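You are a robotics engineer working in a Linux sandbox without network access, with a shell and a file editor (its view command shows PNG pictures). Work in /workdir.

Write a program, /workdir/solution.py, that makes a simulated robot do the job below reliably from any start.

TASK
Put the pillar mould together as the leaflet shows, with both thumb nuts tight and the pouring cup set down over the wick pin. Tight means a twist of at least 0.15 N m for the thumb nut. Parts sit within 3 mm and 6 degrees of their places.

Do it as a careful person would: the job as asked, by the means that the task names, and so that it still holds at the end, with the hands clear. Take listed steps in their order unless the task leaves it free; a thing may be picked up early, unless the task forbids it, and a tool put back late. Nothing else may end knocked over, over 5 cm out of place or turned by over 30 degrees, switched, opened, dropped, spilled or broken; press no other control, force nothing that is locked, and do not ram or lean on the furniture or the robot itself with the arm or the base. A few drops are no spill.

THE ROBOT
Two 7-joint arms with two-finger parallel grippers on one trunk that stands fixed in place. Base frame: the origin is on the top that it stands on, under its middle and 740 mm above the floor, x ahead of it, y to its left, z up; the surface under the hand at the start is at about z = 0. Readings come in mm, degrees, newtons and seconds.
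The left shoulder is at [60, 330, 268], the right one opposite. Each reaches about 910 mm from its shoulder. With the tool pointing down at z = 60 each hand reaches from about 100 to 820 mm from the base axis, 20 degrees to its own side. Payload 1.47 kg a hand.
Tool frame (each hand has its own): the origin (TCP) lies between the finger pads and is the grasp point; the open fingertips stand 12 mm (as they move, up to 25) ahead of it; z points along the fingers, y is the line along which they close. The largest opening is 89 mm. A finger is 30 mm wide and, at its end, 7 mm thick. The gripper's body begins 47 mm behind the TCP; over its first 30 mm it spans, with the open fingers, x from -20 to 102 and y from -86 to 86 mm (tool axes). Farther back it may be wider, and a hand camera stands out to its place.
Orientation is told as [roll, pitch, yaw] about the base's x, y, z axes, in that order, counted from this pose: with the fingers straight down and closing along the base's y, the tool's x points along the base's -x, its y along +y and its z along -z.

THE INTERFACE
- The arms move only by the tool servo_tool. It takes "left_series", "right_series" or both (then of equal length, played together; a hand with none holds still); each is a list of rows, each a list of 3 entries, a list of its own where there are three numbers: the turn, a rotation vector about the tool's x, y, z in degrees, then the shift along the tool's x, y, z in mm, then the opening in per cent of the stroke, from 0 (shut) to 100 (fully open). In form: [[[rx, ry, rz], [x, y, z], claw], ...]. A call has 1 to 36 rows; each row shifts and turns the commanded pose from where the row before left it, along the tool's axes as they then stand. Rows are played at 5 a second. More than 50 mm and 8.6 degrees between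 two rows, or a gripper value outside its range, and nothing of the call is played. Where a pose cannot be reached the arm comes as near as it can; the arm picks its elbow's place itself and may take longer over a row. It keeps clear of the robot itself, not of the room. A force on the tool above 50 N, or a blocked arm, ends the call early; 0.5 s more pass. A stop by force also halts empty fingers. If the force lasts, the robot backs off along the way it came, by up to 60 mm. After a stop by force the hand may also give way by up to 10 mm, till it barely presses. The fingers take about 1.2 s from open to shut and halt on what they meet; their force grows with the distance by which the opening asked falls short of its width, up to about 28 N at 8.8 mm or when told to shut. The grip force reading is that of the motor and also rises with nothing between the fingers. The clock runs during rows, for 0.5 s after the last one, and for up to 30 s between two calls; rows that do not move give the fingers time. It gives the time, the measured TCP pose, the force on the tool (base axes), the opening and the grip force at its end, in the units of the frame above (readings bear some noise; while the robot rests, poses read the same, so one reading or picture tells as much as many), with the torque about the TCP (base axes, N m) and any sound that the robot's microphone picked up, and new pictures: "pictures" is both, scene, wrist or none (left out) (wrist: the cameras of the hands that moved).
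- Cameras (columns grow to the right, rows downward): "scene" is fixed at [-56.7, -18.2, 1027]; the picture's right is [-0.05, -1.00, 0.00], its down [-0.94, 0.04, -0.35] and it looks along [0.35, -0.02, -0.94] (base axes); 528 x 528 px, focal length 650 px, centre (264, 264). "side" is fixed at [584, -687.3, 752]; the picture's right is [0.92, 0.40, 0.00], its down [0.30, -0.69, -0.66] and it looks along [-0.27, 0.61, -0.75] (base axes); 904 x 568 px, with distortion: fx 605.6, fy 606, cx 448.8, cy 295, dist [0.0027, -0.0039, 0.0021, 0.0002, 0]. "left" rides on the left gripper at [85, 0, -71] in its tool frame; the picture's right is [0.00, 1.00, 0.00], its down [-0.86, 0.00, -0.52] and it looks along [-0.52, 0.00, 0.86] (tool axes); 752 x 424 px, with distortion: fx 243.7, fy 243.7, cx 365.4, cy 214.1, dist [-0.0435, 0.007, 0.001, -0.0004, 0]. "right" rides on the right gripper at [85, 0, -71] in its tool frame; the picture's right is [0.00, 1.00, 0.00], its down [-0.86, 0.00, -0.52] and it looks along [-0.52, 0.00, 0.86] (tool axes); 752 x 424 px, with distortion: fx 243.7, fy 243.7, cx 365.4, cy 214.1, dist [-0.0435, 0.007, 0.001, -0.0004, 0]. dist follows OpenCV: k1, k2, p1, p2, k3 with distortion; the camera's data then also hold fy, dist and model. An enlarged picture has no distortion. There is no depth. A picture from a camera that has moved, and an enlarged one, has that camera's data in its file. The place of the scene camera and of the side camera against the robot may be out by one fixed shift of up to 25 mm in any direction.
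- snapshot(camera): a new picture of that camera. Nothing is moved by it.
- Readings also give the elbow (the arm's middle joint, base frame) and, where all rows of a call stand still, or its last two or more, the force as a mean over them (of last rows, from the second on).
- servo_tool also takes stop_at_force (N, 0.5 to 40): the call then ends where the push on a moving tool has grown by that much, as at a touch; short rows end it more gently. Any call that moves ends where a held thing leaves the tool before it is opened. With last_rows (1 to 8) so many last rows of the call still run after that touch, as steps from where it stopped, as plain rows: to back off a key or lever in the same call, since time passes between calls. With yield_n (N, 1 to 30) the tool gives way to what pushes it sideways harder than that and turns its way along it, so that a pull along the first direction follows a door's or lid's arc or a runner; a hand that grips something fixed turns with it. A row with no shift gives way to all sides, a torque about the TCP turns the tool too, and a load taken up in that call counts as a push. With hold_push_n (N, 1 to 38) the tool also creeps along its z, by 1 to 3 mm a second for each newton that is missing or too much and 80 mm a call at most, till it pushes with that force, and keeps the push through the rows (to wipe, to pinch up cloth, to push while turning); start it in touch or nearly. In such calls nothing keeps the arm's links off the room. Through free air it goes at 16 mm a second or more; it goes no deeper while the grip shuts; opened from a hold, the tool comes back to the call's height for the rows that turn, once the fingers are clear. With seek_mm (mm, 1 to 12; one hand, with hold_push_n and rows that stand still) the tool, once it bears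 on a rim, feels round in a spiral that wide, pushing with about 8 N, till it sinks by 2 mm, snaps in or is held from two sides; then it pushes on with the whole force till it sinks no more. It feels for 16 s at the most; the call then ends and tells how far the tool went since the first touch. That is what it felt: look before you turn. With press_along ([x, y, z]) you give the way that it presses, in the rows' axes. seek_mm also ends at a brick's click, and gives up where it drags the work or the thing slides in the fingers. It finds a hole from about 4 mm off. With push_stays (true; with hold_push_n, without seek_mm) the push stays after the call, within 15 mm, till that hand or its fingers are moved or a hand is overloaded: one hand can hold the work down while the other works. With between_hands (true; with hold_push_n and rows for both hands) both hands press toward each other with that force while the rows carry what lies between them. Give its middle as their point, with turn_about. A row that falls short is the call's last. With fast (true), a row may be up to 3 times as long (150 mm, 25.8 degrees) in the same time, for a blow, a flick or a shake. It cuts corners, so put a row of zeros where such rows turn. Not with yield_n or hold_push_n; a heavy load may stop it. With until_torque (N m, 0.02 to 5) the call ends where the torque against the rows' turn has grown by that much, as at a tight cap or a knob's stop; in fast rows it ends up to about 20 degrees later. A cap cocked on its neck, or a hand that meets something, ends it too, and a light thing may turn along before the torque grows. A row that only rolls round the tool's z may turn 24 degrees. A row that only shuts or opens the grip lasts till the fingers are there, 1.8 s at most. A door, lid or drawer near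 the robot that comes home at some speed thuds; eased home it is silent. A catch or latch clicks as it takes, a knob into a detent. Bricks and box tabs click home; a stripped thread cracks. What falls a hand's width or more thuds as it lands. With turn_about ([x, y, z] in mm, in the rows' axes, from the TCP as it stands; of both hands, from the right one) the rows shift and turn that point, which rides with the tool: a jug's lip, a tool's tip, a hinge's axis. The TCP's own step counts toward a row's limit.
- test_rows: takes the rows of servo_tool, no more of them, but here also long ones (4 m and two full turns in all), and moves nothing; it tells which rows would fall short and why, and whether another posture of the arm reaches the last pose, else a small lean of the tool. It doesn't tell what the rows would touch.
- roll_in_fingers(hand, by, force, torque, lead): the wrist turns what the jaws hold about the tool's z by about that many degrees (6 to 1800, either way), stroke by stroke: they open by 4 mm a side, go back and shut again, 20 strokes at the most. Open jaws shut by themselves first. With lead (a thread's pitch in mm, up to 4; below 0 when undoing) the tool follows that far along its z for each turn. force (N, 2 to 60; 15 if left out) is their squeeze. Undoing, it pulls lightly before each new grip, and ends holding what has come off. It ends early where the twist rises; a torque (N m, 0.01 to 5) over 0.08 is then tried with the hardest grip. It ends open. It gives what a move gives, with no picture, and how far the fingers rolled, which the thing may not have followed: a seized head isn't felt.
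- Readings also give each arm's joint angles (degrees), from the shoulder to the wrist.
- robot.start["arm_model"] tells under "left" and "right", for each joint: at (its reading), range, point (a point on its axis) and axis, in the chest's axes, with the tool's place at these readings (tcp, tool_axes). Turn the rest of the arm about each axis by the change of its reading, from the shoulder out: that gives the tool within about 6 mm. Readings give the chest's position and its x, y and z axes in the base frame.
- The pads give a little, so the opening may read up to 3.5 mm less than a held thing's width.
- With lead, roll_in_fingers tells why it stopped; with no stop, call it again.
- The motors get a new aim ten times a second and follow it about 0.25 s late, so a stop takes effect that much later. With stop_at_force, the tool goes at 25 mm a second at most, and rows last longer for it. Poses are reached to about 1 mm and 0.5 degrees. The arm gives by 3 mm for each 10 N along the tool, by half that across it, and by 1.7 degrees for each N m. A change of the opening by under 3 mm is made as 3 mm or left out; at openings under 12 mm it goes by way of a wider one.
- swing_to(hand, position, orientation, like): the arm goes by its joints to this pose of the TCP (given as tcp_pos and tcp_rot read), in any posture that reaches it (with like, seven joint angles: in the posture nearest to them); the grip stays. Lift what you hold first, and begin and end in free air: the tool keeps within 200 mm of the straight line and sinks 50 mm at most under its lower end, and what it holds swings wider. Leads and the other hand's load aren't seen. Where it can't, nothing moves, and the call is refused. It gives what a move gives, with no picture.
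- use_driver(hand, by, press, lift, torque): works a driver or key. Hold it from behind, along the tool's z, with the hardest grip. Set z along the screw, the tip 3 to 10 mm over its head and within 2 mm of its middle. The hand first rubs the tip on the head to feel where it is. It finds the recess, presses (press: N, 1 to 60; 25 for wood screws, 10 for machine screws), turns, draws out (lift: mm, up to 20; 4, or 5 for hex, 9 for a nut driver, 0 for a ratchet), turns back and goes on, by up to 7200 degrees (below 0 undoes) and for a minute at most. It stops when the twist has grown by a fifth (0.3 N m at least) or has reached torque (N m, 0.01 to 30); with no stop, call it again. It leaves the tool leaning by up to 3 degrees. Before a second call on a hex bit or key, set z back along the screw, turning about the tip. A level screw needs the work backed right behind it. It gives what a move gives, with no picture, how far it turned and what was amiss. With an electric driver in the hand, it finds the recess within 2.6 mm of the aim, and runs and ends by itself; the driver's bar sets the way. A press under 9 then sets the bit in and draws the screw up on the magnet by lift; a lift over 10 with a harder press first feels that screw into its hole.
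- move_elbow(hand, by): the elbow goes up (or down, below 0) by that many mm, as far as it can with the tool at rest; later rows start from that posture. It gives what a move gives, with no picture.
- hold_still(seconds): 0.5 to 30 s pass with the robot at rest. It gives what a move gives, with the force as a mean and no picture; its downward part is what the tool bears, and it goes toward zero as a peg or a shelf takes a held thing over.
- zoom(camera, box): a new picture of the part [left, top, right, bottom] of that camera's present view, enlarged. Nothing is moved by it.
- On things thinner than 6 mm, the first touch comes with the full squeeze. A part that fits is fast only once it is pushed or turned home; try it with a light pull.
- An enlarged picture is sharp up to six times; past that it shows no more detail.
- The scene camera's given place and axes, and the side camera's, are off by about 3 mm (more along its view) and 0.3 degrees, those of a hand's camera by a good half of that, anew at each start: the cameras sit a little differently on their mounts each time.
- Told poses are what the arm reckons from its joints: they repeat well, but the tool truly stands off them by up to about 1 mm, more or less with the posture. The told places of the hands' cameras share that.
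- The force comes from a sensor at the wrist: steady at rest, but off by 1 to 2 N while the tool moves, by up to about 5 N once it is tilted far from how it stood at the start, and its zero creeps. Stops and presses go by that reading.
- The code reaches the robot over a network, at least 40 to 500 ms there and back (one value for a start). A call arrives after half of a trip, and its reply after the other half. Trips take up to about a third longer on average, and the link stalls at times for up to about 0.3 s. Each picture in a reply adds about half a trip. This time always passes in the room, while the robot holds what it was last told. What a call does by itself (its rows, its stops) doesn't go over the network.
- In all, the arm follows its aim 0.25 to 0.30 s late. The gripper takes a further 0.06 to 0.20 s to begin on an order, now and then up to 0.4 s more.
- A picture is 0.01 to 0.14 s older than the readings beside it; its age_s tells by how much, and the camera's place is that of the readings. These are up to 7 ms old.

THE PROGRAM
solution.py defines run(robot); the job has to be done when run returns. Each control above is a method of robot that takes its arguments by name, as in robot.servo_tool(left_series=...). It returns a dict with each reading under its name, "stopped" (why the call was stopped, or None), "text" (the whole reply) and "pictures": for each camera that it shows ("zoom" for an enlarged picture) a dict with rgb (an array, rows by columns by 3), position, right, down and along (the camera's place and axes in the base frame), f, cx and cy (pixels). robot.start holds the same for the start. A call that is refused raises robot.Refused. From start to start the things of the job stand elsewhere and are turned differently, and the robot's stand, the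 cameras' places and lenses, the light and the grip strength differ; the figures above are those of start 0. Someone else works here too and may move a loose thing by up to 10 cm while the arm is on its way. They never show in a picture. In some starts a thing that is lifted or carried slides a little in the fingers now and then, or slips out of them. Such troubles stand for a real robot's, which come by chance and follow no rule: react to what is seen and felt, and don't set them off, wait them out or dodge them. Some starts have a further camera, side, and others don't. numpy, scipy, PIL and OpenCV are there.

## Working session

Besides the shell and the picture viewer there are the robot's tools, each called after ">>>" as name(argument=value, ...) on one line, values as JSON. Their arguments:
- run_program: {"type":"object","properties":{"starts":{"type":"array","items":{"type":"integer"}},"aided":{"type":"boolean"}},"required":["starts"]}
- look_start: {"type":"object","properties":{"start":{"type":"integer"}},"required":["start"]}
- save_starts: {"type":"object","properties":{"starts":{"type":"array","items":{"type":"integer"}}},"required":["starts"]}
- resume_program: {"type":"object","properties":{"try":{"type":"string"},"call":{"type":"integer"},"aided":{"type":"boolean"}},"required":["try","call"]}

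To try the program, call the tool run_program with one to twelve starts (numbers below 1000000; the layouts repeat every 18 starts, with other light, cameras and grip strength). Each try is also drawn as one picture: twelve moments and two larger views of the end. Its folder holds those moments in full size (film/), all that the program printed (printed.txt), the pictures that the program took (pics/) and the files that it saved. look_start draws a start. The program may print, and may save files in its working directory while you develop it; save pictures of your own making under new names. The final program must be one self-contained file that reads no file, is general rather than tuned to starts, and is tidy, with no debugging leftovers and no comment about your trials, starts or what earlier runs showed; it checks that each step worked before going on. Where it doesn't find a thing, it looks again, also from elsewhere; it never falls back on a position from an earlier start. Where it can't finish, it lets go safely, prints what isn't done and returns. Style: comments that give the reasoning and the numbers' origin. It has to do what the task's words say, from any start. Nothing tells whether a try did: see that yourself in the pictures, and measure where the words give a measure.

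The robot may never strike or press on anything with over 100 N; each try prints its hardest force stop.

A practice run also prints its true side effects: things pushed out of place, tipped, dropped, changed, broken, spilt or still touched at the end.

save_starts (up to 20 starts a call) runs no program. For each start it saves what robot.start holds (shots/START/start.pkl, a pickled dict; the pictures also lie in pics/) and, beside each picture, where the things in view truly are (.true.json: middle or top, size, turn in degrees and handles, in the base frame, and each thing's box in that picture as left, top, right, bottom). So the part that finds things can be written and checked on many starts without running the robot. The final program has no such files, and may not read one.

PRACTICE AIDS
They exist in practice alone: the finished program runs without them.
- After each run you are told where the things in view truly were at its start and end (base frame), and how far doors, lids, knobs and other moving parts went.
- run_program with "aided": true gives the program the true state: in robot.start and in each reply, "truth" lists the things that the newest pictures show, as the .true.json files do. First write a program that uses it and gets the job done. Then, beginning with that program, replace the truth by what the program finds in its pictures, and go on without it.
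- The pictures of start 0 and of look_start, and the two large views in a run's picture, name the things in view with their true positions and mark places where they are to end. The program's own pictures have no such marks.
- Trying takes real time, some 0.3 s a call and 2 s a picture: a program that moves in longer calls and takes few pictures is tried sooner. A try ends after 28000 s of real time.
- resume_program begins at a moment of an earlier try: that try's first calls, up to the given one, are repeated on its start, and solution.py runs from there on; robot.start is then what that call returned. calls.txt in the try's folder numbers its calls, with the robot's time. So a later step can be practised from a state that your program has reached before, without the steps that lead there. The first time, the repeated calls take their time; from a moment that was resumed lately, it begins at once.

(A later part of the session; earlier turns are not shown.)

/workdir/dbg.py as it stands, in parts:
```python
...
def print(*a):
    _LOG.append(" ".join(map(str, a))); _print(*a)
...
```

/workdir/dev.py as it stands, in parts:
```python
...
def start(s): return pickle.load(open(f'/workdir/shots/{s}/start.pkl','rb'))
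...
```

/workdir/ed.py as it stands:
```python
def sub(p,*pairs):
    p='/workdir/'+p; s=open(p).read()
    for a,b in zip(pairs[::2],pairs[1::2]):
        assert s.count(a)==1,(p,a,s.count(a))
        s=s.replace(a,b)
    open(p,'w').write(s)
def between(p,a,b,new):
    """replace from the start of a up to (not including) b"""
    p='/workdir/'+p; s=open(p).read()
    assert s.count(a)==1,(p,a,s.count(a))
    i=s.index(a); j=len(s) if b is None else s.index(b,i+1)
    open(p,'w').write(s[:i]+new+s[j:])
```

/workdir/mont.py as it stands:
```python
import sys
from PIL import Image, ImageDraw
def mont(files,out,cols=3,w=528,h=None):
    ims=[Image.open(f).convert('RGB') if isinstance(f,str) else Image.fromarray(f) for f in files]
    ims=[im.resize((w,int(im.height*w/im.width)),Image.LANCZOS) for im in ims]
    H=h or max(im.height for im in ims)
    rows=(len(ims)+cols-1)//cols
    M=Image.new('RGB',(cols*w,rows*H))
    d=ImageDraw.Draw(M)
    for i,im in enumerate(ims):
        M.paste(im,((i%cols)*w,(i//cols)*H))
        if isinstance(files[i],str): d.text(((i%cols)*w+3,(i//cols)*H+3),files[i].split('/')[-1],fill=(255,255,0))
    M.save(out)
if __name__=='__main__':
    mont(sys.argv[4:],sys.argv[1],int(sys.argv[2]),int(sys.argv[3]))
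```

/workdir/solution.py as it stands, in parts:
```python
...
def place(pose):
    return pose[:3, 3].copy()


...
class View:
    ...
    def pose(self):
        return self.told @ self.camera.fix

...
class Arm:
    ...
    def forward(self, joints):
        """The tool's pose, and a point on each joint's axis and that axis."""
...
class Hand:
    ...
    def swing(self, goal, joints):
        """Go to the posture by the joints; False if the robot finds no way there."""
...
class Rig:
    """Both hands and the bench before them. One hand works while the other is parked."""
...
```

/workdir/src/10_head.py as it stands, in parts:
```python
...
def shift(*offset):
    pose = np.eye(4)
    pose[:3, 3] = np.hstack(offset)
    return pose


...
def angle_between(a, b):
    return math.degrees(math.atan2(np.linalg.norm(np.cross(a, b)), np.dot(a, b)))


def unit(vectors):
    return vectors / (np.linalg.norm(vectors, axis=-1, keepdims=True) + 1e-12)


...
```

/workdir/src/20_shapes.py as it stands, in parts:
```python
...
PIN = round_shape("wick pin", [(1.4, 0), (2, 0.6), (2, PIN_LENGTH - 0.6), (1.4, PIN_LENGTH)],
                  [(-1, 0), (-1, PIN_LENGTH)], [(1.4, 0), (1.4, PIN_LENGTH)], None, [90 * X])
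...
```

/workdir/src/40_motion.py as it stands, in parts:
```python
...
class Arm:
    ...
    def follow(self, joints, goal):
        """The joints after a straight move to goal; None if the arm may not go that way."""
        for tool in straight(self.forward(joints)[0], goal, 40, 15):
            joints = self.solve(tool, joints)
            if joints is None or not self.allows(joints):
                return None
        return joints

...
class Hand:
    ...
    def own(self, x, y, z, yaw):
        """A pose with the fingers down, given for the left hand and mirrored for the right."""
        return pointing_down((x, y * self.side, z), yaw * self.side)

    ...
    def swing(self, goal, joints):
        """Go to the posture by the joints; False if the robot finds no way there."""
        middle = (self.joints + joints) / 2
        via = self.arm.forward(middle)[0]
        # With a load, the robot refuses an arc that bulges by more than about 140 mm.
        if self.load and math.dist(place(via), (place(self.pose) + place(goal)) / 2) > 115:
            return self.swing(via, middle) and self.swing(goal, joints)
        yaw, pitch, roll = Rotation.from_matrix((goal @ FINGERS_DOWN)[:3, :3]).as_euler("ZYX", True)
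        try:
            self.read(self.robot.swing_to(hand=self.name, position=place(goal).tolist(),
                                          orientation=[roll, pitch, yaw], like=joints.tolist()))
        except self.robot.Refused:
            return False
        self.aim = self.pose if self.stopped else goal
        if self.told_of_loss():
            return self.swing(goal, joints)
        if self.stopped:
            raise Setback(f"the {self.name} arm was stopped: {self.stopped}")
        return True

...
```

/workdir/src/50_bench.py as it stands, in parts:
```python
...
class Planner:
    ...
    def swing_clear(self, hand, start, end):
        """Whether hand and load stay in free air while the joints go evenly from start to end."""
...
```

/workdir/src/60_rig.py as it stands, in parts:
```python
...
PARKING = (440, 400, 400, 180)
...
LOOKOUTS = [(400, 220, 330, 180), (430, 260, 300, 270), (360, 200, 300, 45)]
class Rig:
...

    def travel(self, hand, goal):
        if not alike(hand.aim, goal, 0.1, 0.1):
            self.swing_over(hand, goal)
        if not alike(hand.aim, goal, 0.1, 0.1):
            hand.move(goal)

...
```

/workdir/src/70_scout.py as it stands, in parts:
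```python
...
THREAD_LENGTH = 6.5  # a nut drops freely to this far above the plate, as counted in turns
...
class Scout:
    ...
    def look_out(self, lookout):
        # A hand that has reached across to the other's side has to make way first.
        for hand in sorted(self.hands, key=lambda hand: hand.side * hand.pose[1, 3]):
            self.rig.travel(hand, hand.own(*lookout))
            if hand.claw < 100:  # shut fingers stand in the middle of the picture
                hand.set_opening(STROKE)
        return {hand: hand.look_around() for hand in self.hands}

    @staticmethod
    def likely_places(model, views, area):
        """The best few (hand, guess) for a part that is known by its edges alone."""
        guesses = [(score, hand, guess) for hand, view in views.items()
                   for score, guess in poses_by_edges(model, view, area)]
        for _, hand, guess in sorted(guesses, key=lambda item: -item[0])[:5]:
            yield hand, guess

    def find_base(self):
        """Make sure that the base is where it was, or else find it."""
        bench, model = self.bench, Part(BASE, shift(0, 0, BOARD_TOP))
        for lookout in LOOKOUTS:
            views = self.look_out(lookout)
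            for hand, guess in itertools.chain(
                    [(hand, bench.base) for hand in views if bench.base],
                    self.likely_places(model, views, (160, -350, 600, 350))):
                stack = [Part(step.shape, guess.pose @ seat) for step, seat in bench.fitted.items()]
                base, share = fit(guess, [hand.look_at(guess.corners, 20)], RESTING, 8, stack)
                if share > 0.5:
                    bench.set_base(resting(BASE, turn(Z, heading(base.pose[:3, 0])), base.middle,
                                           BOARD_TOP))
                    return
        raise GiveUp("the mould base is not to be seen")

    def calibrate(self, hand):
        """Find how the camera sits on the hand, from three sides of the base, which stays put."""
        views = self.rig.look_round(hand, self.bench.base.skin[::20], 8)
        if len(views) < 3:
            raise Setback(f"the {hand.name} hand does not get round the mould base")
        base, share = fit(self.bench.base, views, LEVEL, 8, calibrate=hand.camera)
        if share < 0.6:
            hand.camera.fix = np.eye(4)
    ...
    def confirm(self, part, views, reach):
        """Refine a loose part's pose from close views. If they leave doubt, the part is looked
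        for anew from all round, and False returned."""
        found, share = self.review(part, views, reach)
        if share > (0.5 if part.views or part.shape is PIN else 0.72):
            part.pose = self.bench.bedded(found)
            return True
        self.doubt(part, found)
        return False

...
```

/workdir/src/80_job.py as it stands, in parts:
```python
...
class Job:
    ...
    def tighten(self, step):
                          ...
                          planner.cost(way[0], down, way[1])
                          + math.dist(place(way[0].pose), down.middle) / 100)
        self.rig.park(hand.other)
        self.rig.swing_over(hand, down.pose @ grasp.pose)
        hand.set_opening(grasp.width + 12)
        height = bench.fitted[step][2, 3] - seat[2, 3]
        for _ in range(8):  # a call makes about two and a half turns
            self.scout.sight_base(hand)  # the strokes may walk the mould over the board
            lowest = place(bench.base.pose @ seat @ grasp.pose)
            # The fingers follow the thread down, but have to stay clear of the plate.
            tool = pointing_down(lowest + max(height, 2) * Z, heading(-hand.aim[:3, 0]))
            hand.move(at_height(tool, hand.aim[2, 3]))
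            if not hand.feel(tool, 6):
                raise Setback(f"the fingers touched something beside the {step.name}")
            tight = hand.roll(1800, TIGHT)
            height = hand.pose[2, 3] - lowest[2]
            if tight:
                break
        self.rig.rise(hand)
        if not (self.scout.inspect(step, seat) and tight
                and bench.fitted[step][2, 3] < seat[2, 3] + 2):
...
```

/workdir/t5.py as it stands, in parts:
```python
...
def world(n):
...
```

>>> resume_program(try="024_start112", call=173)

```text
start 112: the program ran to its end; ended at 333 s after 21 calls; force stops 0; side effects: pillar half2 is still touched; picture: runs/026_start112/film.png
truly, at the start (base frame, mm): wick pin middle [413.0, 230.0, 75.0], turned -90.0 degrees; mould half middle [239.0, -8.0, 49.0], turned 100.0 degrees; mould half middle [158.0, 262.0, 11.0], turned 56.0 degrees; clamp collar middle [298.0, -140.0, 21.0], turned -90.0 degrees; top plate middle [403.0, -140.0, 21.0], turned -90.0 degrees; pouring cup middle [401.0, 361.0, 25.0], turned 139.0 degrees; thumb nut middle [452.0, 187.0, 16.0], turned 151.0 degrees; thumb nut middle [460.0, -192.0, 16.0], turned -135.0 degrees; mould base middle [363.0, 80.0, 70.0], turned -90.0 degrees; grey work board middle [373.0, 80.0, 17.0], turned -90.0 degrees; pillar mould leaflet middle [646.0, 83.0, 133.0], turned -92.0 degrees
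truly, at the end (base frame, mm): wick pin middle [363.0, 80.0, 75.0], turned -120.0 degrees; mould half middle [374.0, 80.0, 67.0], turned -90.0 degrees; mould half middle [400.0, -266.0, 324.0], turned 82.0 degrees; clamp collar middle [298.0, -140.0, 21.0], turned -90.0 degrees; top plate middle [403.0, -140.0, 21.0], turned -90.0 degrees; pouring cup middle [401.0, 361.0, 25.0], turned 139.0 degrees; thumb nut middle [452.0, 187.0, 16.0], turned 151.0 degrees; thumb nut middle [460.0, -192.0, 16.0], turned -135.0 degrees
[  41.  -16.  -14.  133.  128.   -2. -115.] [ 534. -154.  310.] lean 61 51.6
rows [-26.   8.  50.  97.  -6.  78.  25.]
normal ok [-26.   8.  50.  97.  -6.  78.  25.] -> [ 10. -24.   0. 123.   0.  80.  18.] got [ 10. -24.   0. 123.   0.  80.  18.] [ 414. -268.  334.] lean 1 51.6
go ok [ 10. -24.   0. 123.   0.  80.  18.] -> [ 10. -24.   0. 135.  60.  30.  18.] got [ 11. -24.  -1. 135.  59.  30.  19.] [ 545. -194.  389.] lean 57 51.6
back ok [ 11. -24.  -1. 135.  59.  30.  19.] -> [ 10. -24.   0. 123.   0.  80.  18.] got [ 10. -24.   0. 123.   0.  80.  18.] [ 414. -268.  334.] lean 1 51.6
go ok [ 10. -24.   0. 123.   0.  80.  18.] -> [ 10. -24.   0. 140. 100.  20.  18.] got [ 10. -24.  -0. 140. 100.  20.  18.] [ 553. -230.  365.] lean 69 51.6
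back ok [ 10. -24.  -0. 140. 100.  20.  18.] -> [ 10. -24.   0. 123.   0.  80.  18.] got [  8. -24.   2. 123.   1.  80.  17.] [ 414. -268.  334.] lean 1 51.6
go ok [  8. -24.   2. 123.   1.  80.  17.] -> [ 10. -24.   0. 140. 130.  20.  18.] got [  9. -24.   1. 140. 130.  20.  19.] [ 557. -232.  371.] lean 78 51.6
back ok [  9. -24.   1. 140. 130.  20.  19.] -> [ 10. -24.   0. 123.   0.  80.  18.] got [  8. -24.   1. 123.   0.  80.  17.] [ 414. -268.  334.] lean 1 51.6
go REFUSED [  8. -24.   1. 123.   0.  80.  17.] -> [ 10. -30.   0. 150. 160.  15.  18.] got [  8. -24.   1. 123.   0.  80.  17.] [ 507. -255.  307.] lean 74 51.6
go REFUSED [  8. -24.   1. 123.   0.  80.  17.] -> [  10.  -30.    0.  150. -160.   15.   18.] got [  8. -24.   1. 123.   0.  80.  17.] [ 506. -248.  307.] lean 74 51.6
go ok [  8. -24.   1. 123.   0.  80.  17.] -> [ 10. -30.   0. 145.   0.  10.  18.] got [  9. -30.   1. 145.   2.  10.  16.] [ 540. -245.  394.] lean 55 51.6
back ok [  9. -30.   1. 145.   2.  10.  16.] -> [ 10. -24.   0. 123.   0.  80.  18.] got [  8. -24.   2. 123.   1.  80.  17.] [ 414. -268.  334.] lean 1 51.6
go ok [  8. -24.   2. 123.   1.  80.  17.] -> [ 10. -30.   0. 145.   0. -10.  18.] got [ 10. -30.  -0. 145.   1. -10.  17.] [ 553. -243.  483.] lean 75 51.6
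back ok [ 10. -30.  -0. 145.   1. -10.  17.] -> [ 10. -24.   0. 123.   0.  80.  18.] got [  9. -24.   1. 123.   0.  80.  17.] [ 414. -268.  334.] lean 1 51.6
go ok [  9. -24.   1. 123.   0.  80.  17.] -> [ 10. -30.   0. 145.  60. -10.  18.] got [ 11. -30.  -1. 146.  56. -11.  21.] [ 546. -348.  430.] lean 70 51.6
back ok [ 11. -30.  -1. 146.  56. -11.  21.] -> [ 10. -24.   0. 123.   0.  80.  18.] got [  8. -24.   1. 123.   0.  80.  18.] [ 414. -268.  334.] lean 1 51.6
```

```bash
cd /workdir; head -5 runs/026_start112/printed.txt
```

```text
at [ 491. -265.  197.] [ 30. -12.   0. 154.  81. -21. -59.] 51.6
[  44.  -16.  -16.  134.  128.  -31. -114.]
small ok [  44.  -16.  -16.  134.  128.  -31. -114.] -> [  44.  -16.  -16.  134.  128.  -19. -114.] got [  41.  -16.  -14.  133.  131.  -18. -117.] [ 514. -217.  285.] lean 51 51.6
cross ok [  41.  -16.  -14.  133.  131.  -18. -117.] -> [  41.  -16.  -14.  133.  131.   -2. -117.] got [  41.  -16.  -14.  133.  128.   -2. -115.] [ 534. -154.  310.] lean 61 51.6
rows [-26.   8.  50.  97.  -6.  78.  25.]
```

```bash
cd /workdir; cat > xp2.py <<'E'

def run(robot):
    robot.start["pictures"] = {n: robot.snapshot(camera=n)["pictures"][n] for n in ("left", "right")}
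    rig = Rig(robot); h = rig.hands[0]
    np.set_printoptions(precision=0, suppress=True, linewidth=200)
    h.claw = 0
    S, P = h.joints.copy(), h.pose.copy()
    def sw(q, tag, T=None):
        q = np.array(q, float); T = h.arm.forward(q)[0] if T is None else T; q0 = h.joints.copy()
        ok = h.swing(T, q)
        if tag != "back" or not ok: print(tag, "ok" if ok else "REF", q, "got" if ok else "", h.joints if ok else "", place(T))
        return ok
    M = np.array((25,-18,-1,139,41,29,-21.))
    for f in (1, 0.8, 0.6, 0.45, 0.3):
        if sw(S + f * (M - S), f"f{f}"):
            if not sw(S, "back", P): break
    for d in [(0,0,0,0,0,40,0), (0,-6,0,-15,0,0,0), (0,0,0,0,-40,0,40), (0,-6,0,-15,0,50,0), (0,-6,0,-15,-40,0,38)]:
        if sw(S + d, f"{d}"):
            if not sw(S, "back", P): break
E
cat src/*.py xp2.py > solution.py
```

```text
(no output)
```

>>> resume_program(try="024_start112", call=173)

```text
start 112: the program ran to its end; ended at 311 s after 18 calls; force stops 0; side effects: pillar half2 is still touched; picture: runs/027_start112/film.png
truly, at the start (base frame, mm): wick pin middle [413.0, 230.0, 75.0], turned -90.0 degrees; mould half middle [239.0, -8.0, 49.0], turned 100.0 degrees; mould half middle [158.0, 262.0, 11.0], turned 56.0 degrees; clamp collar middle [298.0, -140.0, 21.0], turned -90.0 degrees; top plate middle [403.0, -140.0, 21.0], turned -90.0 degrees; pouring cup middle [401.0, 361.0, 25.0], turned 139.0 degrees; thumb nut middle [452.0, 187.0, 16.0], turned 151.0 degrees; thumb nut middle [460.0, -192.0, 16.0], turned -135.0 degrees; mould base middle [363.0, 80.0, 70.0], turned -90.0 degrees; grey work board middle [373.0, 80.0, 17.0], turned -90.0 degrees; pillar mould leaflet middle [646.0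, 83.0, 133.0], turned -92.0 degrees
truly, at the end (base frame, mm): wick pin middle [363.0, 80.0, 75.0], turned -120.0 degrees; mould half middle [374.0, 80.0, 67.0], turned -90.0 degrees; mould half middle [488.0, -265.0, 179.0], turned 90.0 degrees; clamp collar middle [298.0, -140.0, 21.0], turned -90.0 degrees; top plate middle [403.0, -140.0, 21.0], turned -90.0 degrees; pouring cup middle [401.0, 361.0, 25.0], turned 139.0 degrees; thumb nut middle [452.0, 187.0, 16.0], turned 151.0 degrees; thumb nut middle [460.0, -192.0, 16.0], turned -135.0 degrees; pillar mould leaflet middle [646.0, 83.0, 133.0], turned -92.0 degrees; mould base middle [363.0, 80.0, 70.0], turned -90.0 degrees; grey work board middle [373.0, 80.0, 17.0], turned -90.0 degrees
f1 REF [ 25. -18.  -1. 139.  41.  29. -21.]   [492. -99. 288.]
f0.8 REF [ 26. -17.  -1. 142.  49.  19. -29.]   [ 508. -112.  276.]
f0.6 REF [ 27. -15.  -1. 145.  57.   9. -36.]   [ 518. -137.  259.]
f0.45 ok [ 28. -14.  -0. 147.  63.   1. -42.] got [ 28. -14.  -0. 147.  61.   1. -40.] [ 520. -163.  244.]
f0.3 ok [ 28. -14.  -0. 150.  69.  -6. -47.] got [ 29. -13.  -1. 150.  70.  -7. -48.] [ 517. -194.  228.]
(0, 0, 0, 0, 0, 40, 0) ok [ 30. -12.   0. 154.  81.  19. -59.] got [ 33. -12.  -2. 154.  80.  18. -58.] [ 420. -115.  136.]
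(0, -6, 0, -15, 0, 0, 0) ok [ 30. -18.   0. 139.  81. -21. -59.] got [ 29. -18.   0. 140.  80. -22. -57.] [ 555. -228.  367.]
(0, 0, 0, 0, -40, 0, 40) ok [ 30. -12.   0. 154.  41. -21. -19.] got [ 30. -12.  -0. 154.  41. -22. -19.] [ 530. -181.  255.]
(0, -6, 0, -15, 0, 50, 0) REF [ 30. -18.   0. 139.  81.  29. -59.]   [473. -33. 312.]
(0, -6, 0, -15, -40, 0, 38) ok [ 30. -18.   0. 139.  41. -21. -21.] got [ 28. -18.   2. 139.  40. -21. -20.] [ 572. -157.  449.]
```

```bash
cd /workdir; cat > t13.py <<'E'
from t5 import *
job=world(4); h=job.hands[0]
np.set_printoptions(precision=0, suppress=True, linewidth=200)
S=np.array((30,-12,0,154,81,-21,-59.)); N=np.array((10,-24,0,123,0,80,18.))
C=[('REF',S,(25,-18,-1,139,41,29,-21)),('REF',S,(26,-17,-1,142,49,19,-29)),('REF',S,(27,-15,-1,145,57,9,-36)),('ok',S,(28,-14,0,147,63,1,-42)),('ok',S,(30,-12,0,154,81,19,-59)),('ok',S,(30,-18,0,139,81,-21,-59)),
('ok',S,(30,-12,0,154,41,-21,-19)),('REF',S,(30,-18,0,139,81,29,-59)),('ok',S,(30,-18,0,139,41,-21,-21)),('ok',N,(10,-24,0,140,130,20,18)),('ok',N,(10,-24,0,140,100,20,18)),('REF',N,(10,-30,0,150,160,15,18)),('ok',N,(10,-30,0,145,0,-10,18)),('ok',N,(10,-30,0,145,60,-10,18)),
('ok',(77,-19,0,154,81,14,-96),(17,-24,1,123,0,80,18)),('ok',(57,7,2,127,-79,14,-88),(62,-10,3,135,-58,40,94)),('ok',(-14,-35,13,169,-58,3,-108),(16,-24,1,123,0,80,17)),('REF',S,N)]
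for tag,a,b in C:
    a,b=np.array(a,float),np.array(b,float)
    T=[h.arm.forward(a+(b-a)*s)[0] for s in np.linspace(0,1,9)]
    up=T[0][2,:3]
    print(tag,b,'lean',np.array([angle_between(t[:3,2],-Z) for t in T]),'tilt',np.array([angle_between(t[:3,:3]@up,Z) for t in T]))
E
python3 t13.py
```

```text
REF [ 25. -18.  -1. 139.  41.  29. -21.] lean [45. 46. 47. 47. 47. 46. 45. 43. 40.] tilt [ 0.  5. 10. 14. 18. 21. 23. 26. 28.]
REF [ 26. -17.  -1. 142.  49.  19. -29.] lean [45. 46. 46. 47. 47. 47. 46. 45. 44.] tilt [ 0.  4.  8. 12. 15. 18. 20. 22. 24.]
REF [ 27. -15.  -1. 145.  57.   9. -36.] lean [45. 46. 46. 46. 46. 46. 46. 46. 46.] tilt [ 0.  3.  6.  9. 12. 14. 17. 19. 21.]
ok [ 28. -14.   0. 147.  63.   1. -42.] lean [45. 46. 46. 46. 46. 47. 47. 47. 47.] tilt [ 0.  2.  5.  7.  9. 11. 13. 14. 16.]
ok [ 30. -12.   0. 154.  81.  19. -59.] lean [45. 43. 41. 39. 38. 38. 37. 38. 39.] tilt [ 0.  4.  8. 12. 16. 20. 24. 28. 32.]
ok [ 30. -18.   0. 139.  81. -21. -59.] lean [45. 48. 50. 52. 55. 57. 60. 62. 64.] tilt [ 0.  3.  5.  8. 10. 13. 16. 18. 21.]
ok [ 30. -12.   0. 154.  41. -21. -19.] lean [45. 47. 48. 50. 51. 52. 53. 54. 55.] tilt [ 0.  2.  3.  5.  7.  8. 10. 11. 13.]
REF [ 30. -18.   0. 139.  81.  29. -59.] lean [45. 45. 45. 46. 48. 50. 53. 56. 59.] tilt [ 0.  5. 10. 15. 19. 23. 27. 31. 34.]
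ok [ 30. -18.   0. 139.  41. -21. -21.] lean [45. 49. 53. 57. 61. 65. 68. 72. 76.] tilt [ 0.  4.  9. 13. 17. 21. 25. 29. 33.]
ok [ 10. -24.   0. 140. 130.  20.  18.] lean [ 1. 17. 33. 47. 60. 70. 76. 79. 78.] tilt [ 0. 17. 33. 47. 60. 70. 77. 80. 78.]
ok [ 10. -24.   0. 140. 100.  20.  18.] lean [ 1. 14. 26. 38. 48. 57. 64. 68. 69.] tilt [ 0. 13. 26. 38. 48. 57. 64. 68. 69.]
REF [ 10. -30.   0. 150. 160.  15.  18.] lean [ 1. 20. 39. 56. 70. 79. 83. 81. 74.] tilt [ 0. 20. 39. 56. 70. 79. 84. 82. 75.]
ok [ 10. -30.   0. 145.   0. -10.  18.] lean [ 1. 10. 20. 29. 38. 47. 57. 66. 75.] tilt [ 0.  9. 18. 28. 37. 46. 55. 65. 74.]
ok [ 10. -30.   0. 145.  60. -10.  18.] lean [ 1. 13. 24. 35. 44. 53. 60. 66. 70.] tilt [ 0. 12. 23. 34. 44. 52. 60. 66. 70.]
ok [ 17. -24.   1. 123.   0.  80.  18.] lean [45. 46. 45. 42. 36. 29. 20. 11.  1.] tilt [ 0.  7. 14. 20. 26. 32. 38. 42. 43.]
ok [ 62. -10.   3. 135. -58.  40.  94.] lean [45. 45. 46. 46. 46. 46. 46. 45. 44.] tilt [ 0. 16. 32. 47. 61. 73. 82. 88. 89.]
ok [ 16. -24.   1. 123.   0.  80.  17.] lean [45. 45. 43. 39. 34. 27. 19. 10.  1.] tilt [ 0. 12. 24. 36. 45. 51. 53. 51. 46.]
REF [ 10. -24.   0. 123.   0.  80.  18.] lean [45. 47. 47. 45. 40. 33. 24. 13.  1.] tilt [ 0. 10. 18. 23. 27. 31. 36. 40. 45.]
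```

```bash
cd /workdir; grep -nE "thumb nut" runs/024_start110/log.txt | sed -n '1,40p' | grep -vE "sight_load|examine" | cut -c1-170; cat vt.py | head -50
```

```text
26:   fit9 by_colour [ 355.63 -237.62] thumb nut (355.67,-237.41,16.87) yaw -0.02 tilt 0.08 score 0.81
28:   NOTED glimpse<find_coloured thumb nut (355.67,-237.41,16.87) yaw -0.02 tilt 0.08 truth []
29:   fit11 by_colour [382.13 311.85] thumb nut (371.94,303.38,30.39) yaw -43.39 tilt 59.46 score 0.60
32:   fit13 by_colour [424.25   8.33] thumb nut (423.51,11.26,23.52) yaw 39.32 tilt 140.85 score 0.71
34:   NOTED glimpse<find_coloured thumb nut (423.51,11.26,23.52) yaw 39.32 tilt 140.85 truth []
238:   fit64 review<confirm thumb nut (354.84,-237.99,16.78) yaw 0.00 tilt 0.12 share 0.93 moved (-0.8,-0.6,-0.1) (-0.0,-0.1,0.0)
243:   fit65 review<confirm thumb nut (355.32,-237.96,15.33) yaw 0.06 tilt 0.18 share 0.89 moved (0.5,0.0,-1.5) (-0.0,-0.2,0.1)
268:   fit71 inspect<fit_part thumb nut (312.21,21.78,128.57) yaw 29.96 tilt 0.37 share 0.94 moved (-0.6,0.1,0.1) (-0.3,-0.2,-0.0)
286:   fit76 inspect<tighten thumb nut (313.67,21.55,123.16) yaw -90.01 tilt 1.09 share 0.93 moved (0.9,-0.2,1.1) (-1.0,-0.4,-0.0)
287:   STAGING thumb nut (423.51,11.26,23.52) yaw 39.32 tilt 140.85 -> right w25.4 c0.3 thumb nut (413.31,-264.67,23.06) yaw -34.96 tilt 90.00 cpu 2
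289:   fit78 review<confirm thumb nut (424.43,8.13,14.17) yaw 47.09 tilt 161.03 share 0.74 moved (0.9,-3.1,-9.4) (25.5,4.4,8.0)
290:   STAGING thumb nut (424.43,8.13,14.17) yaw 47.09 tilt 161.03 -> right w25.4 c3.1 thumb nut (413.31,-264.67,16.00) yaw 83.63 tilt 180.00 cpu 4
292:   fit80 review<confirm thumb nut (419.88,5.19,14.56) yaw 45.86 tilt 179.98 share 0.72 moved (-4.5,-2.9,0.4) (0.0,0.0,0.0)
293:   fit81 review<confirm thumb nut (421.13,6.93,16.74) yaw 41.59 tilt 160.65 share 0.77 moved (-3.3,-1.2,2.6) (-10.7,26.3,-6.3)
294:   STAGING thumb nut (419.88,5.19,14.56) yaw 45.86 tilt 179.98 -> right w25.4 c2.0 thumb nut (432.94,5.35,16.00) yaw 30.00 tilt 180.00 cpu 2
296:   fit83 review<confirm thumb nut (420.44,5.16,14.96) yaw 45.85 tilt 179.95 share 0.66 moved (0.6,-0.0,0.4) (0.0,-0.0,-0.0)
297:   fit84 review<confirm thumb nut (421.14,6.58,15.95) yaw 44.94 tilt 161.89 share 0.72 moved (1.3,1.4,1.4) (-16.4,7.7,-0.0)
302:   fit85 SEARCH thumb nut at (420,5,40) r69 3 views 8 guesses cpu 0.9 truth []
319:   fit99 SEARCH thumb nut at (423,7,17) r44 3 views 8 guesses cpu 0.9 truth []
"""offline tools: F=Fits(run); F.show([n..],out); F.views(n)"""
import sys,time,pickle,glob
exec(''.join(open(f).read()+'\n' for f in sorted(glob.glob('/workdir/src/[1-8]*.py'))))
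import dev
from mont import mont
np.set_printoptions(precision=2,suppress=True,linewidth=200)
SH={s.name:s for s in (BASE,HALF,COLLAR,PLATE,NUT,CUP,PIN,STAND,BAR)}
def overlay(view,parts,others=()):
    im=np.clip(view.rgb,0,255).astype(np.uint8).copy()
    for part in parts:
        e=Edges(part,view,[o for o in (*others,*parts) if o is not part],0.7,False)
        if not len(e.local): continue
        for a,o in zip(view.project(apply(part.pose,e.local)),e.hits(part.pose)): cv2.circle(im,(int(a[0]*8),int(a[1]*8)),9,(0,255,0) if o else (255,0,0),-1,cv2.LINE_AA,3)
    return im
def desc(p): return f"{p.shape.name} mid {p.middle.round(2)} yaw {heading(p.pose[:3,0]):.2f} tilt {p.tilt:.2f} axis {p.axis.round(2)}"
def rundir(r):
    r,_,s=str(r).partition('_'); return glob.glob(f'/workdir/runs/{int(r):03d}_start{s or chr(42)}')[0]
class Fits:
    def __init__(s,r):
        s.V,S=pickle.load(open(rundir(r)+'/fits.pkl','rb')); s.S={f['n']:f for f in S}
    def view(s,i,fix=None):
        pic,name,tool,width,gain,call=s.V[i]; pic=dict(pic); pic['rgb']=cv2.imdecode(pic['rgb'],1)
        c=Camera(name)
        if fix is not None: c.fix=fix
        return View(pic,c,tool,width,gain)
    def get(s,n):
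        f=s.S[n]; sh=SH[f['shape']]
        return Part(sh,f['pose']),Part(sh,f['out']),[s.view(i,b) for i,a,b in f['views']],[Part(SH[a],p) for a,p in f['others']],f
    def show(s,ns,out='/workdir/v/f.png',cols=2,w=600,crop=True):
        ims=[]
        for n in ns:
            a,b,views,others,f=s.get(n)
            for v in views: ims.append(cropped(overlay(v,[b],others),v,b) if crop else overlay(v,[b],others))
        tile(ims,out,cols,w)
def cropped(im,v,p,m=25):
    px=v.project(p.skin); lo=np.clip(px.min(0)-m,0,v.size).astype(int); hi=np.clip(px.max(0)+m,0,v.size).astype(int)
    return im[lo[1]:hi[1],lo[0]:hi[0]] if (hi-lo).min()>10 else im
def tile(ims,out='/workdir/v/f.png',cols=3,h=420):
    ims=[cv2.resize(i,None,fx=min(h/i.shape[0],1.8*h/i.shape[1]),fy=min(h/i.shape[0],1.8*h/i.shape[1]),interpolation=cv2.INTER_AREA if i.shape[0]>h else cv2.INTER_CUBIC) for i in ims]
    rows=[np.hstack([np.pad(i,((0,h+2-i.shape[0]),(0,3),(0,0))) for i in ims[k:k+cols]]) for k in range(0,len(ims),cols)]
    W=max(r.shape[1] for r in rows); cv2.imwrite(out,np.vstack([np.pad(r,((0,0),(0,W-r.shape[1]),(0,0))) for r in rows])[...,::-1])
if __name__=='__main__':
    Fits(sys.argv[1]).show([int(a) for a in sys.argv[2].split(',')],cols=int(sys.argv[3]) if len(sys.argv)>3 else 4,w=int(sys.argv[4]) if len(sys.argv)>4 else 420)
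```

```bash
cd /workdir; grep -hE "review<confirm" runs/024_*/log.txt runs/023_*/log.txt | awk '{for(i=1;i<=NF;i++){if($i=="tilt")t=$(i+1); if($i=="share")s=$(i+1)}; if(t>5) print $3,$4,int(t/10)*10,s}' | sort | uniq -c | awk '{printf "%s %s %s:%s x%s | ", $2,$3,$4,$5,$1} END{print ""}' | fold -w 220
```

```text
mould half 80:0.48 x1 | mould half 80:0.53 x2 | mould half 80:0.73 x2 | mould half 80:0.79 x2 | mould half 80:0.81 x1 | mould half 80:0.89 x1 | mould half 80:0.95 x1 | mould half 80:0.96 x2 | mould half 80:0.97 x4 | moul
d half 80:0.98 x4 | mould half 80:0.99 x6 | mould half 80:1.00 x6 | mould half 90:0.43 x1 | mould half 90:0.48 x1 | mould half 90:0.57 x1 | mould half 90:0.58 x1 | mould half 90:0.59 x1 | mould half 90:0.88 x1 | mould ha
lf 90:0.94 x1 | mould half 90:0.96 x3 | mould half 90:0.97 x2 | mould half 90:0.98 x10 | mould half 90:0.99 x4 | mould half 90:1.00 x1 | thumb nut 10:0.61 x1 | thumb nut 10:0.73 x2 | thumb nut 100:0.55 x1 | thumb nut 100
:0.57 x1 | thumb nut 100:0.58 x1 | thumb nut 100:0.60 x1 | thumb nut 100:0.61 x1 | thumb nut 100:0.63 x1 | thumb nut 100:0.64 x1 | thumb nut 100:0.68 x2 | thumb nut 100:0.70 x1 | thumb nut 100:0.77 x1 | thumb nut 110:0.2
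8 x1 | thumb nut 110:0.48 x1 | thumb nut 110:0.57 x1 | thumb nut 110:0.58 x2 | thumb nut 110:0.60 x1 | thumb nut 110:0.61 x1 | thumb nut 110:0.62 x1 | thumb nut 110:0.64 x1 | thumb nut 110:0.65 x1 | thumb nut 110:0.67 x1
 | thumb nut 110:0.72 x1 | thumb nut 110:0.77 x2 | thumb nut 110:0.79 x1 | thumb nut 160:0.61 x1 | thumb nut 160:0.72 x1 | thumb nut 160:0.74 x1 | thumb nut 160:0.77 x1 | thumb nut 170:0.56 x1 | thumb nut 170:0.66 x1 | t
humb nut 170:0.72 x1 | thumb nut 170:0.86 x1 | thumb nut 170:0.87 x2 | thumb nut 170:0.88 x4 | thumb nut 170:0.90 x1 | thumb nut 170:0.91 x2 | thumb nut 170:0.92 x3 | thumb nut 170:0.93 x2 | thumb nut 170:0.94 x2 | thumb
 nut 170:0.96 x1 | thumb nut 30:0.93 x2 | thumb nut 40:0.78 x1 | thumb nut 40:0.82 x1 | thumb nut 40:0.90 x1 | thumb nut 40:0.93 x1 | thumb nut 50:0.50 x1 | thumb nut 50:0.53 x1 | thumb nut 50:0.93 x1 | thumb nut 50:0.95
 x1 | thumb nut 60:0.32 x1 | thumb nut 60:0.34 x1 | thumb nut 60:0.35 x1 | thumb nut 60:0.40 x1 | thumb nut 60:0.45 x2 | thumb nut 60:0.48 x1 | thumb nut 60:0.49 x1 | thumb nut 60:0.50 x2 | thumb nut 60:0.53 x1 | thumb n
ut 60:0.54 x1 | thumb nut 80:0.24 x1 | thumb nut 80:0.34 x1 | thumb nut 80:0.39 x1 | thumb nut 80:0.50 x1 | thumb nut 80:0.53 x1 | thumb nut 80:0.59 x1 | thumb nut 80:0.84 x1 | thumb nut 80:0.86 x1 | thumb nut 80:0.88 x1
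 | thumb nut 80:0.89 x2 | thumb nut 80:0.90 x1 | thumb nut 80:0.91 x1 | thumb nut 80:0.93 x2 | thumb nut 90:0.29 x1 | thumb nut 90:0.51 x2 | thumb nut 90:0.52 x1 | thumb nut 90:0.53 x3 | thumb nut 90:0.57 x1 | thumb nut 
90:0.58 x2 | thumb nut 90:0.62 x2 | thumb nut 90:0.63 x1 | thumb nut 90:0.65 x1 | thumb nut 90:0.71 x1 | thumb nut 90:0.73 x1 | thumb nut 90:0.87 x2 | top plate 0:0.75 x1 | top plate 0:0.78 x1 | 
```

```bash
cd /workdir; cat > e.py <<'E'
from ed import *
sub('src/40_motion.py',
'''        middle = (self.joints + joints) / 2
        via = self.arm.forward(middle)[0]
        # With a load, the robot refuses an arc that bulges by more than about 140 mm.
        if self.load and math.dist(place(via), (place(self.pose) + place(goal)) / 2) > 115:
            return self.swing(via, middle) and self.swing(goal, joints)
''','')
between('src/60_rig.py','''    @staticmethod
    def swing_clear_of_things''','''    def travel''','''    @staticmethod
    def swing_clear_of_things(planner, hand, goal, joints):
        """Swing straight to the posture if that way is open, else by a way high up."""
        def obstacles(route):
            postures = [hand.joints, *(posture for _, posture in route)]
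            return sum(not planner.swing_clear(hand, *leg) for leg in zip(postures, postures[1:]))

        def swing_along(route):
            return all(hand.swing(*stop) for stop in route)

        end = (goal, joints)
        if not obstacles([end]) and swing_along([end]):
            return True
        lift = shift(0, 0, 140)  # takes a load above the leaflet
        ends = [(lift @ pose, hand.arm.follow(posture, lift @ pose))
                for pose, posture in ((hand.aim, hand.joints), end)]
        up, down = ([stop] if stop[1] is not None else [] for stop in ends)
        vias = [(via, posture) for via in (hand.own(*LOOKOUTS[0]), hand.own(*PARKING))
                for posture in hand.arm.postures(via)]
        via = min(vias, key=lambda via: obstacles([via, end]))
        routes = [[via, end], [*up, *down, end], [*up, via, *down, end]]
        return any(swing_along(route) for route in sorted(routes, key=obstacles))

''')
sub('src/70_scout.py',
'''        if share > (0.5 if part.views or part.shape is PIN else 0.72):
''','''        # A part may be taken to lie tilted, and three in four of its edges still agree.
        if share > (0.5 if part.views or part.shape is PIN else 0.72 if found.tilt < 5 else 0.82):
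''')
sub('src/80_job.py',
'''            lowest = place(bench.base.pose @ seat @ grasp.pose)
''','''            lowest = place(bench.base.pose @ seat @ grasp.pose)
            if height < THREAD_LENGTH - 2:  # well on its thread: lean toward where the mould stood
                back = place(bench.site @ seat @ grasp.pose) - lowest
                lowest += unit(back) * np.clip(np.linalg.norm(back) - 0.7, 0, 1)
''')
E
python3 e.py; ./build.sh dbg; grep -n "height" src/80_job.py | head; grep -E "roll<" runs/024_start110/log.txt | cut -c1-250
```

```text
2513 lines
94:        height = bench.fitted[step][2, 3] - seat[2, 3]
98:            if height < THREAD_LENGTH - 2:  # well on its thread: lean toward where the mould stood
102:            tool = pointing_down(lowest + max(height, 2) * Z, heading(-hand.aim[:3, 0]))
103:            hand.move(at_height(tool, hand.aim[2, 3]))
107:            height = hand.pose[2, 3] - lowest[2]
238:        def tool(height, aside=0.0):
239:            return bench.base.pose @ seat @ shift(0, aside, height) @ inverse(hand.load.pose)
248:            hand.move(at_height(goal, max(goal[2, 3], hand.aim[2, 3])))
261:            felt = at_height(hand.load.at(hand.pose).pose, BOARD_TOP + POCKET_FLOOR)
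280:                hand.move(at_height(hand.aim, tool(entry + 7.5)[2, 3]))
#315 t484 roll<tighten R (312.7,21.6,146.0) (0.6,0.0,79.4) F(0.1,0.3,-0.3) Tz-0.01 w38.4 by=1800 torq=0.21 lead=1.0 ['fingers rolled: 1150.0', 'strokes: 7']
#320 t548 roll<tighten R (312.4,20.8,142.8) (0.3,0.0,78.9) F(-0.4,0.1,-0.3) Tz-0.02 w38.4 by=1800 torq=0.21 lead=1.0 ['fingers rolled: 900.0', 'strokes: 6']
#325 t576 roll<tighten R (312.1,21.6,143.1) (0.0,0.4,176.5) F(-0.4,0.1,-0.3) Tz-0.01 w38.7 by=1800 torq=0.21 lead=1.0 STOP the twist at the wrist rose to the torque asked for ['fingers rolled: 120.0', 'strokes: 3']
#420 t771 roll<tighten R (312.9,133.5,146.0) (0.9,0.3,49.1) F(0.2,0.2,-0.1) Tz-0.01 w38.4 by=1800 torq=0.21 lead=1.0 ['fingers rolled: 1180.0', 'strokes: 7']
#425 t838 roll<tighten R (312.3,133.3,144.1) (-0.3,-0.3,48.7) F(0.3,0.4,-0.3) Tz0.0 w38.7 by=1800 torq=0.21 lead=1.0 ['fingers rolled: 900.0', 'strokes: 6']
#430 t864 roll<tighten R (312.4,133.6,143.7) (0.1,-0.4,125.8) F(0.1,0.4,-0.2) Tz-0.01 w38.7 by=1800 torq=0.21 lead=1.0 STOP the twist at the wrist rose to the torque asked for ['fingers rolled: 85.0', 'strokes: 3']
#442 t891 roll<tighten R (312.8,21.5,143.8) (-0.1,0.1,-50.5) F(0.2,0.2,-0.2) Tz-0.01 w38.7 by=1800 torq=0.21 lead=1.0 STOP the twist at the wrist rose to the torque asked for ['fingers rolled: 15.0', 'strokes: 2']
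```

```bash
cd /workdir; cat drop.py | head -50
./D '{"clamp collar":1,"top plate":1,"pouring cup":1}' 0.6
```

```text
# ======== practice only: let parts fall, to exercise the recovery ========
DROPS = {"mould half":1,"thumb nut":3}
_RNG = []
def _fall(job, hand, way):
    rng = _RNG[0]
    tilt = turn(X, rng.uniform(-1, 1) * {"top plate": 40, "clamp collar": 30}.get(hand.load.shape.name, 15)) @ turn(Y, rng.uniform(-12, 12))
    goal = shift(0, 0, 12) @ hand.aim @ tilt
    if hand.pose[2, 2] > -0.9: goal = hand.aim
    try: hand.move(goal)
    except OutOfReach: pass
    poses = straight(hand.aim, shift(way) @ hand.aim, 30, 7); poses = poses + [poses[-1]] * 6
    key, rows = list(hand.series(poses).items())[0]
    for row in rows[max(0, len(rows) - 8):-4]: row[2] = min(100, (hand.load.grasp.width + 25) / 0.889)
    print(f"DROP {hand.load.shape.name} at {place(poses[-1]).round()}")
    hand.aim = poses[-1]
    hand.read(hand.robot.servo_tool(**{key: rows}))
    hand.rest(1.5)
_insert = Job.insert
def _insert2(self, hand, step, seat, lean):
    if not _RNG: _RNG.append(np.random.default_rng(int(self.robot.start["pictures"]["left"]["rgb"].sum())))
    rng = _RNG[0]; name = step.shape.name
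    if rng.random() < DROPS.get(name, 0):
        DROPS[name] = max(0, DROPS[name] - 1) if DROPS[name] >= 1 else 0
        if rng.random() < OVER_MOULD:
            self.rig.swing_over(hand, self.bench.base.pose @ seat @ inverse(hand.load.pose))
            _fall(self, hand, np.r_[rng.uniform(-25, 25, 2), 0])
        else:
            self.rig.rise(hand)
            _fall(self, hand, (self.bench.base.middle - place(hand.aim)) * (1, 1, 0) * rng.uniform(0, 0.5))
    return _insert(self, hand, step, seat, lean)
Job.insert = _insert2
OVER_MOULD = 0.5
STOP_AFTER = 7
_tasks = Job.tasks
Job.tasks = lambda self: [] if len(self.bench.fitted) >= STOP_AFTER else _tasks(self)
2550 lines
```

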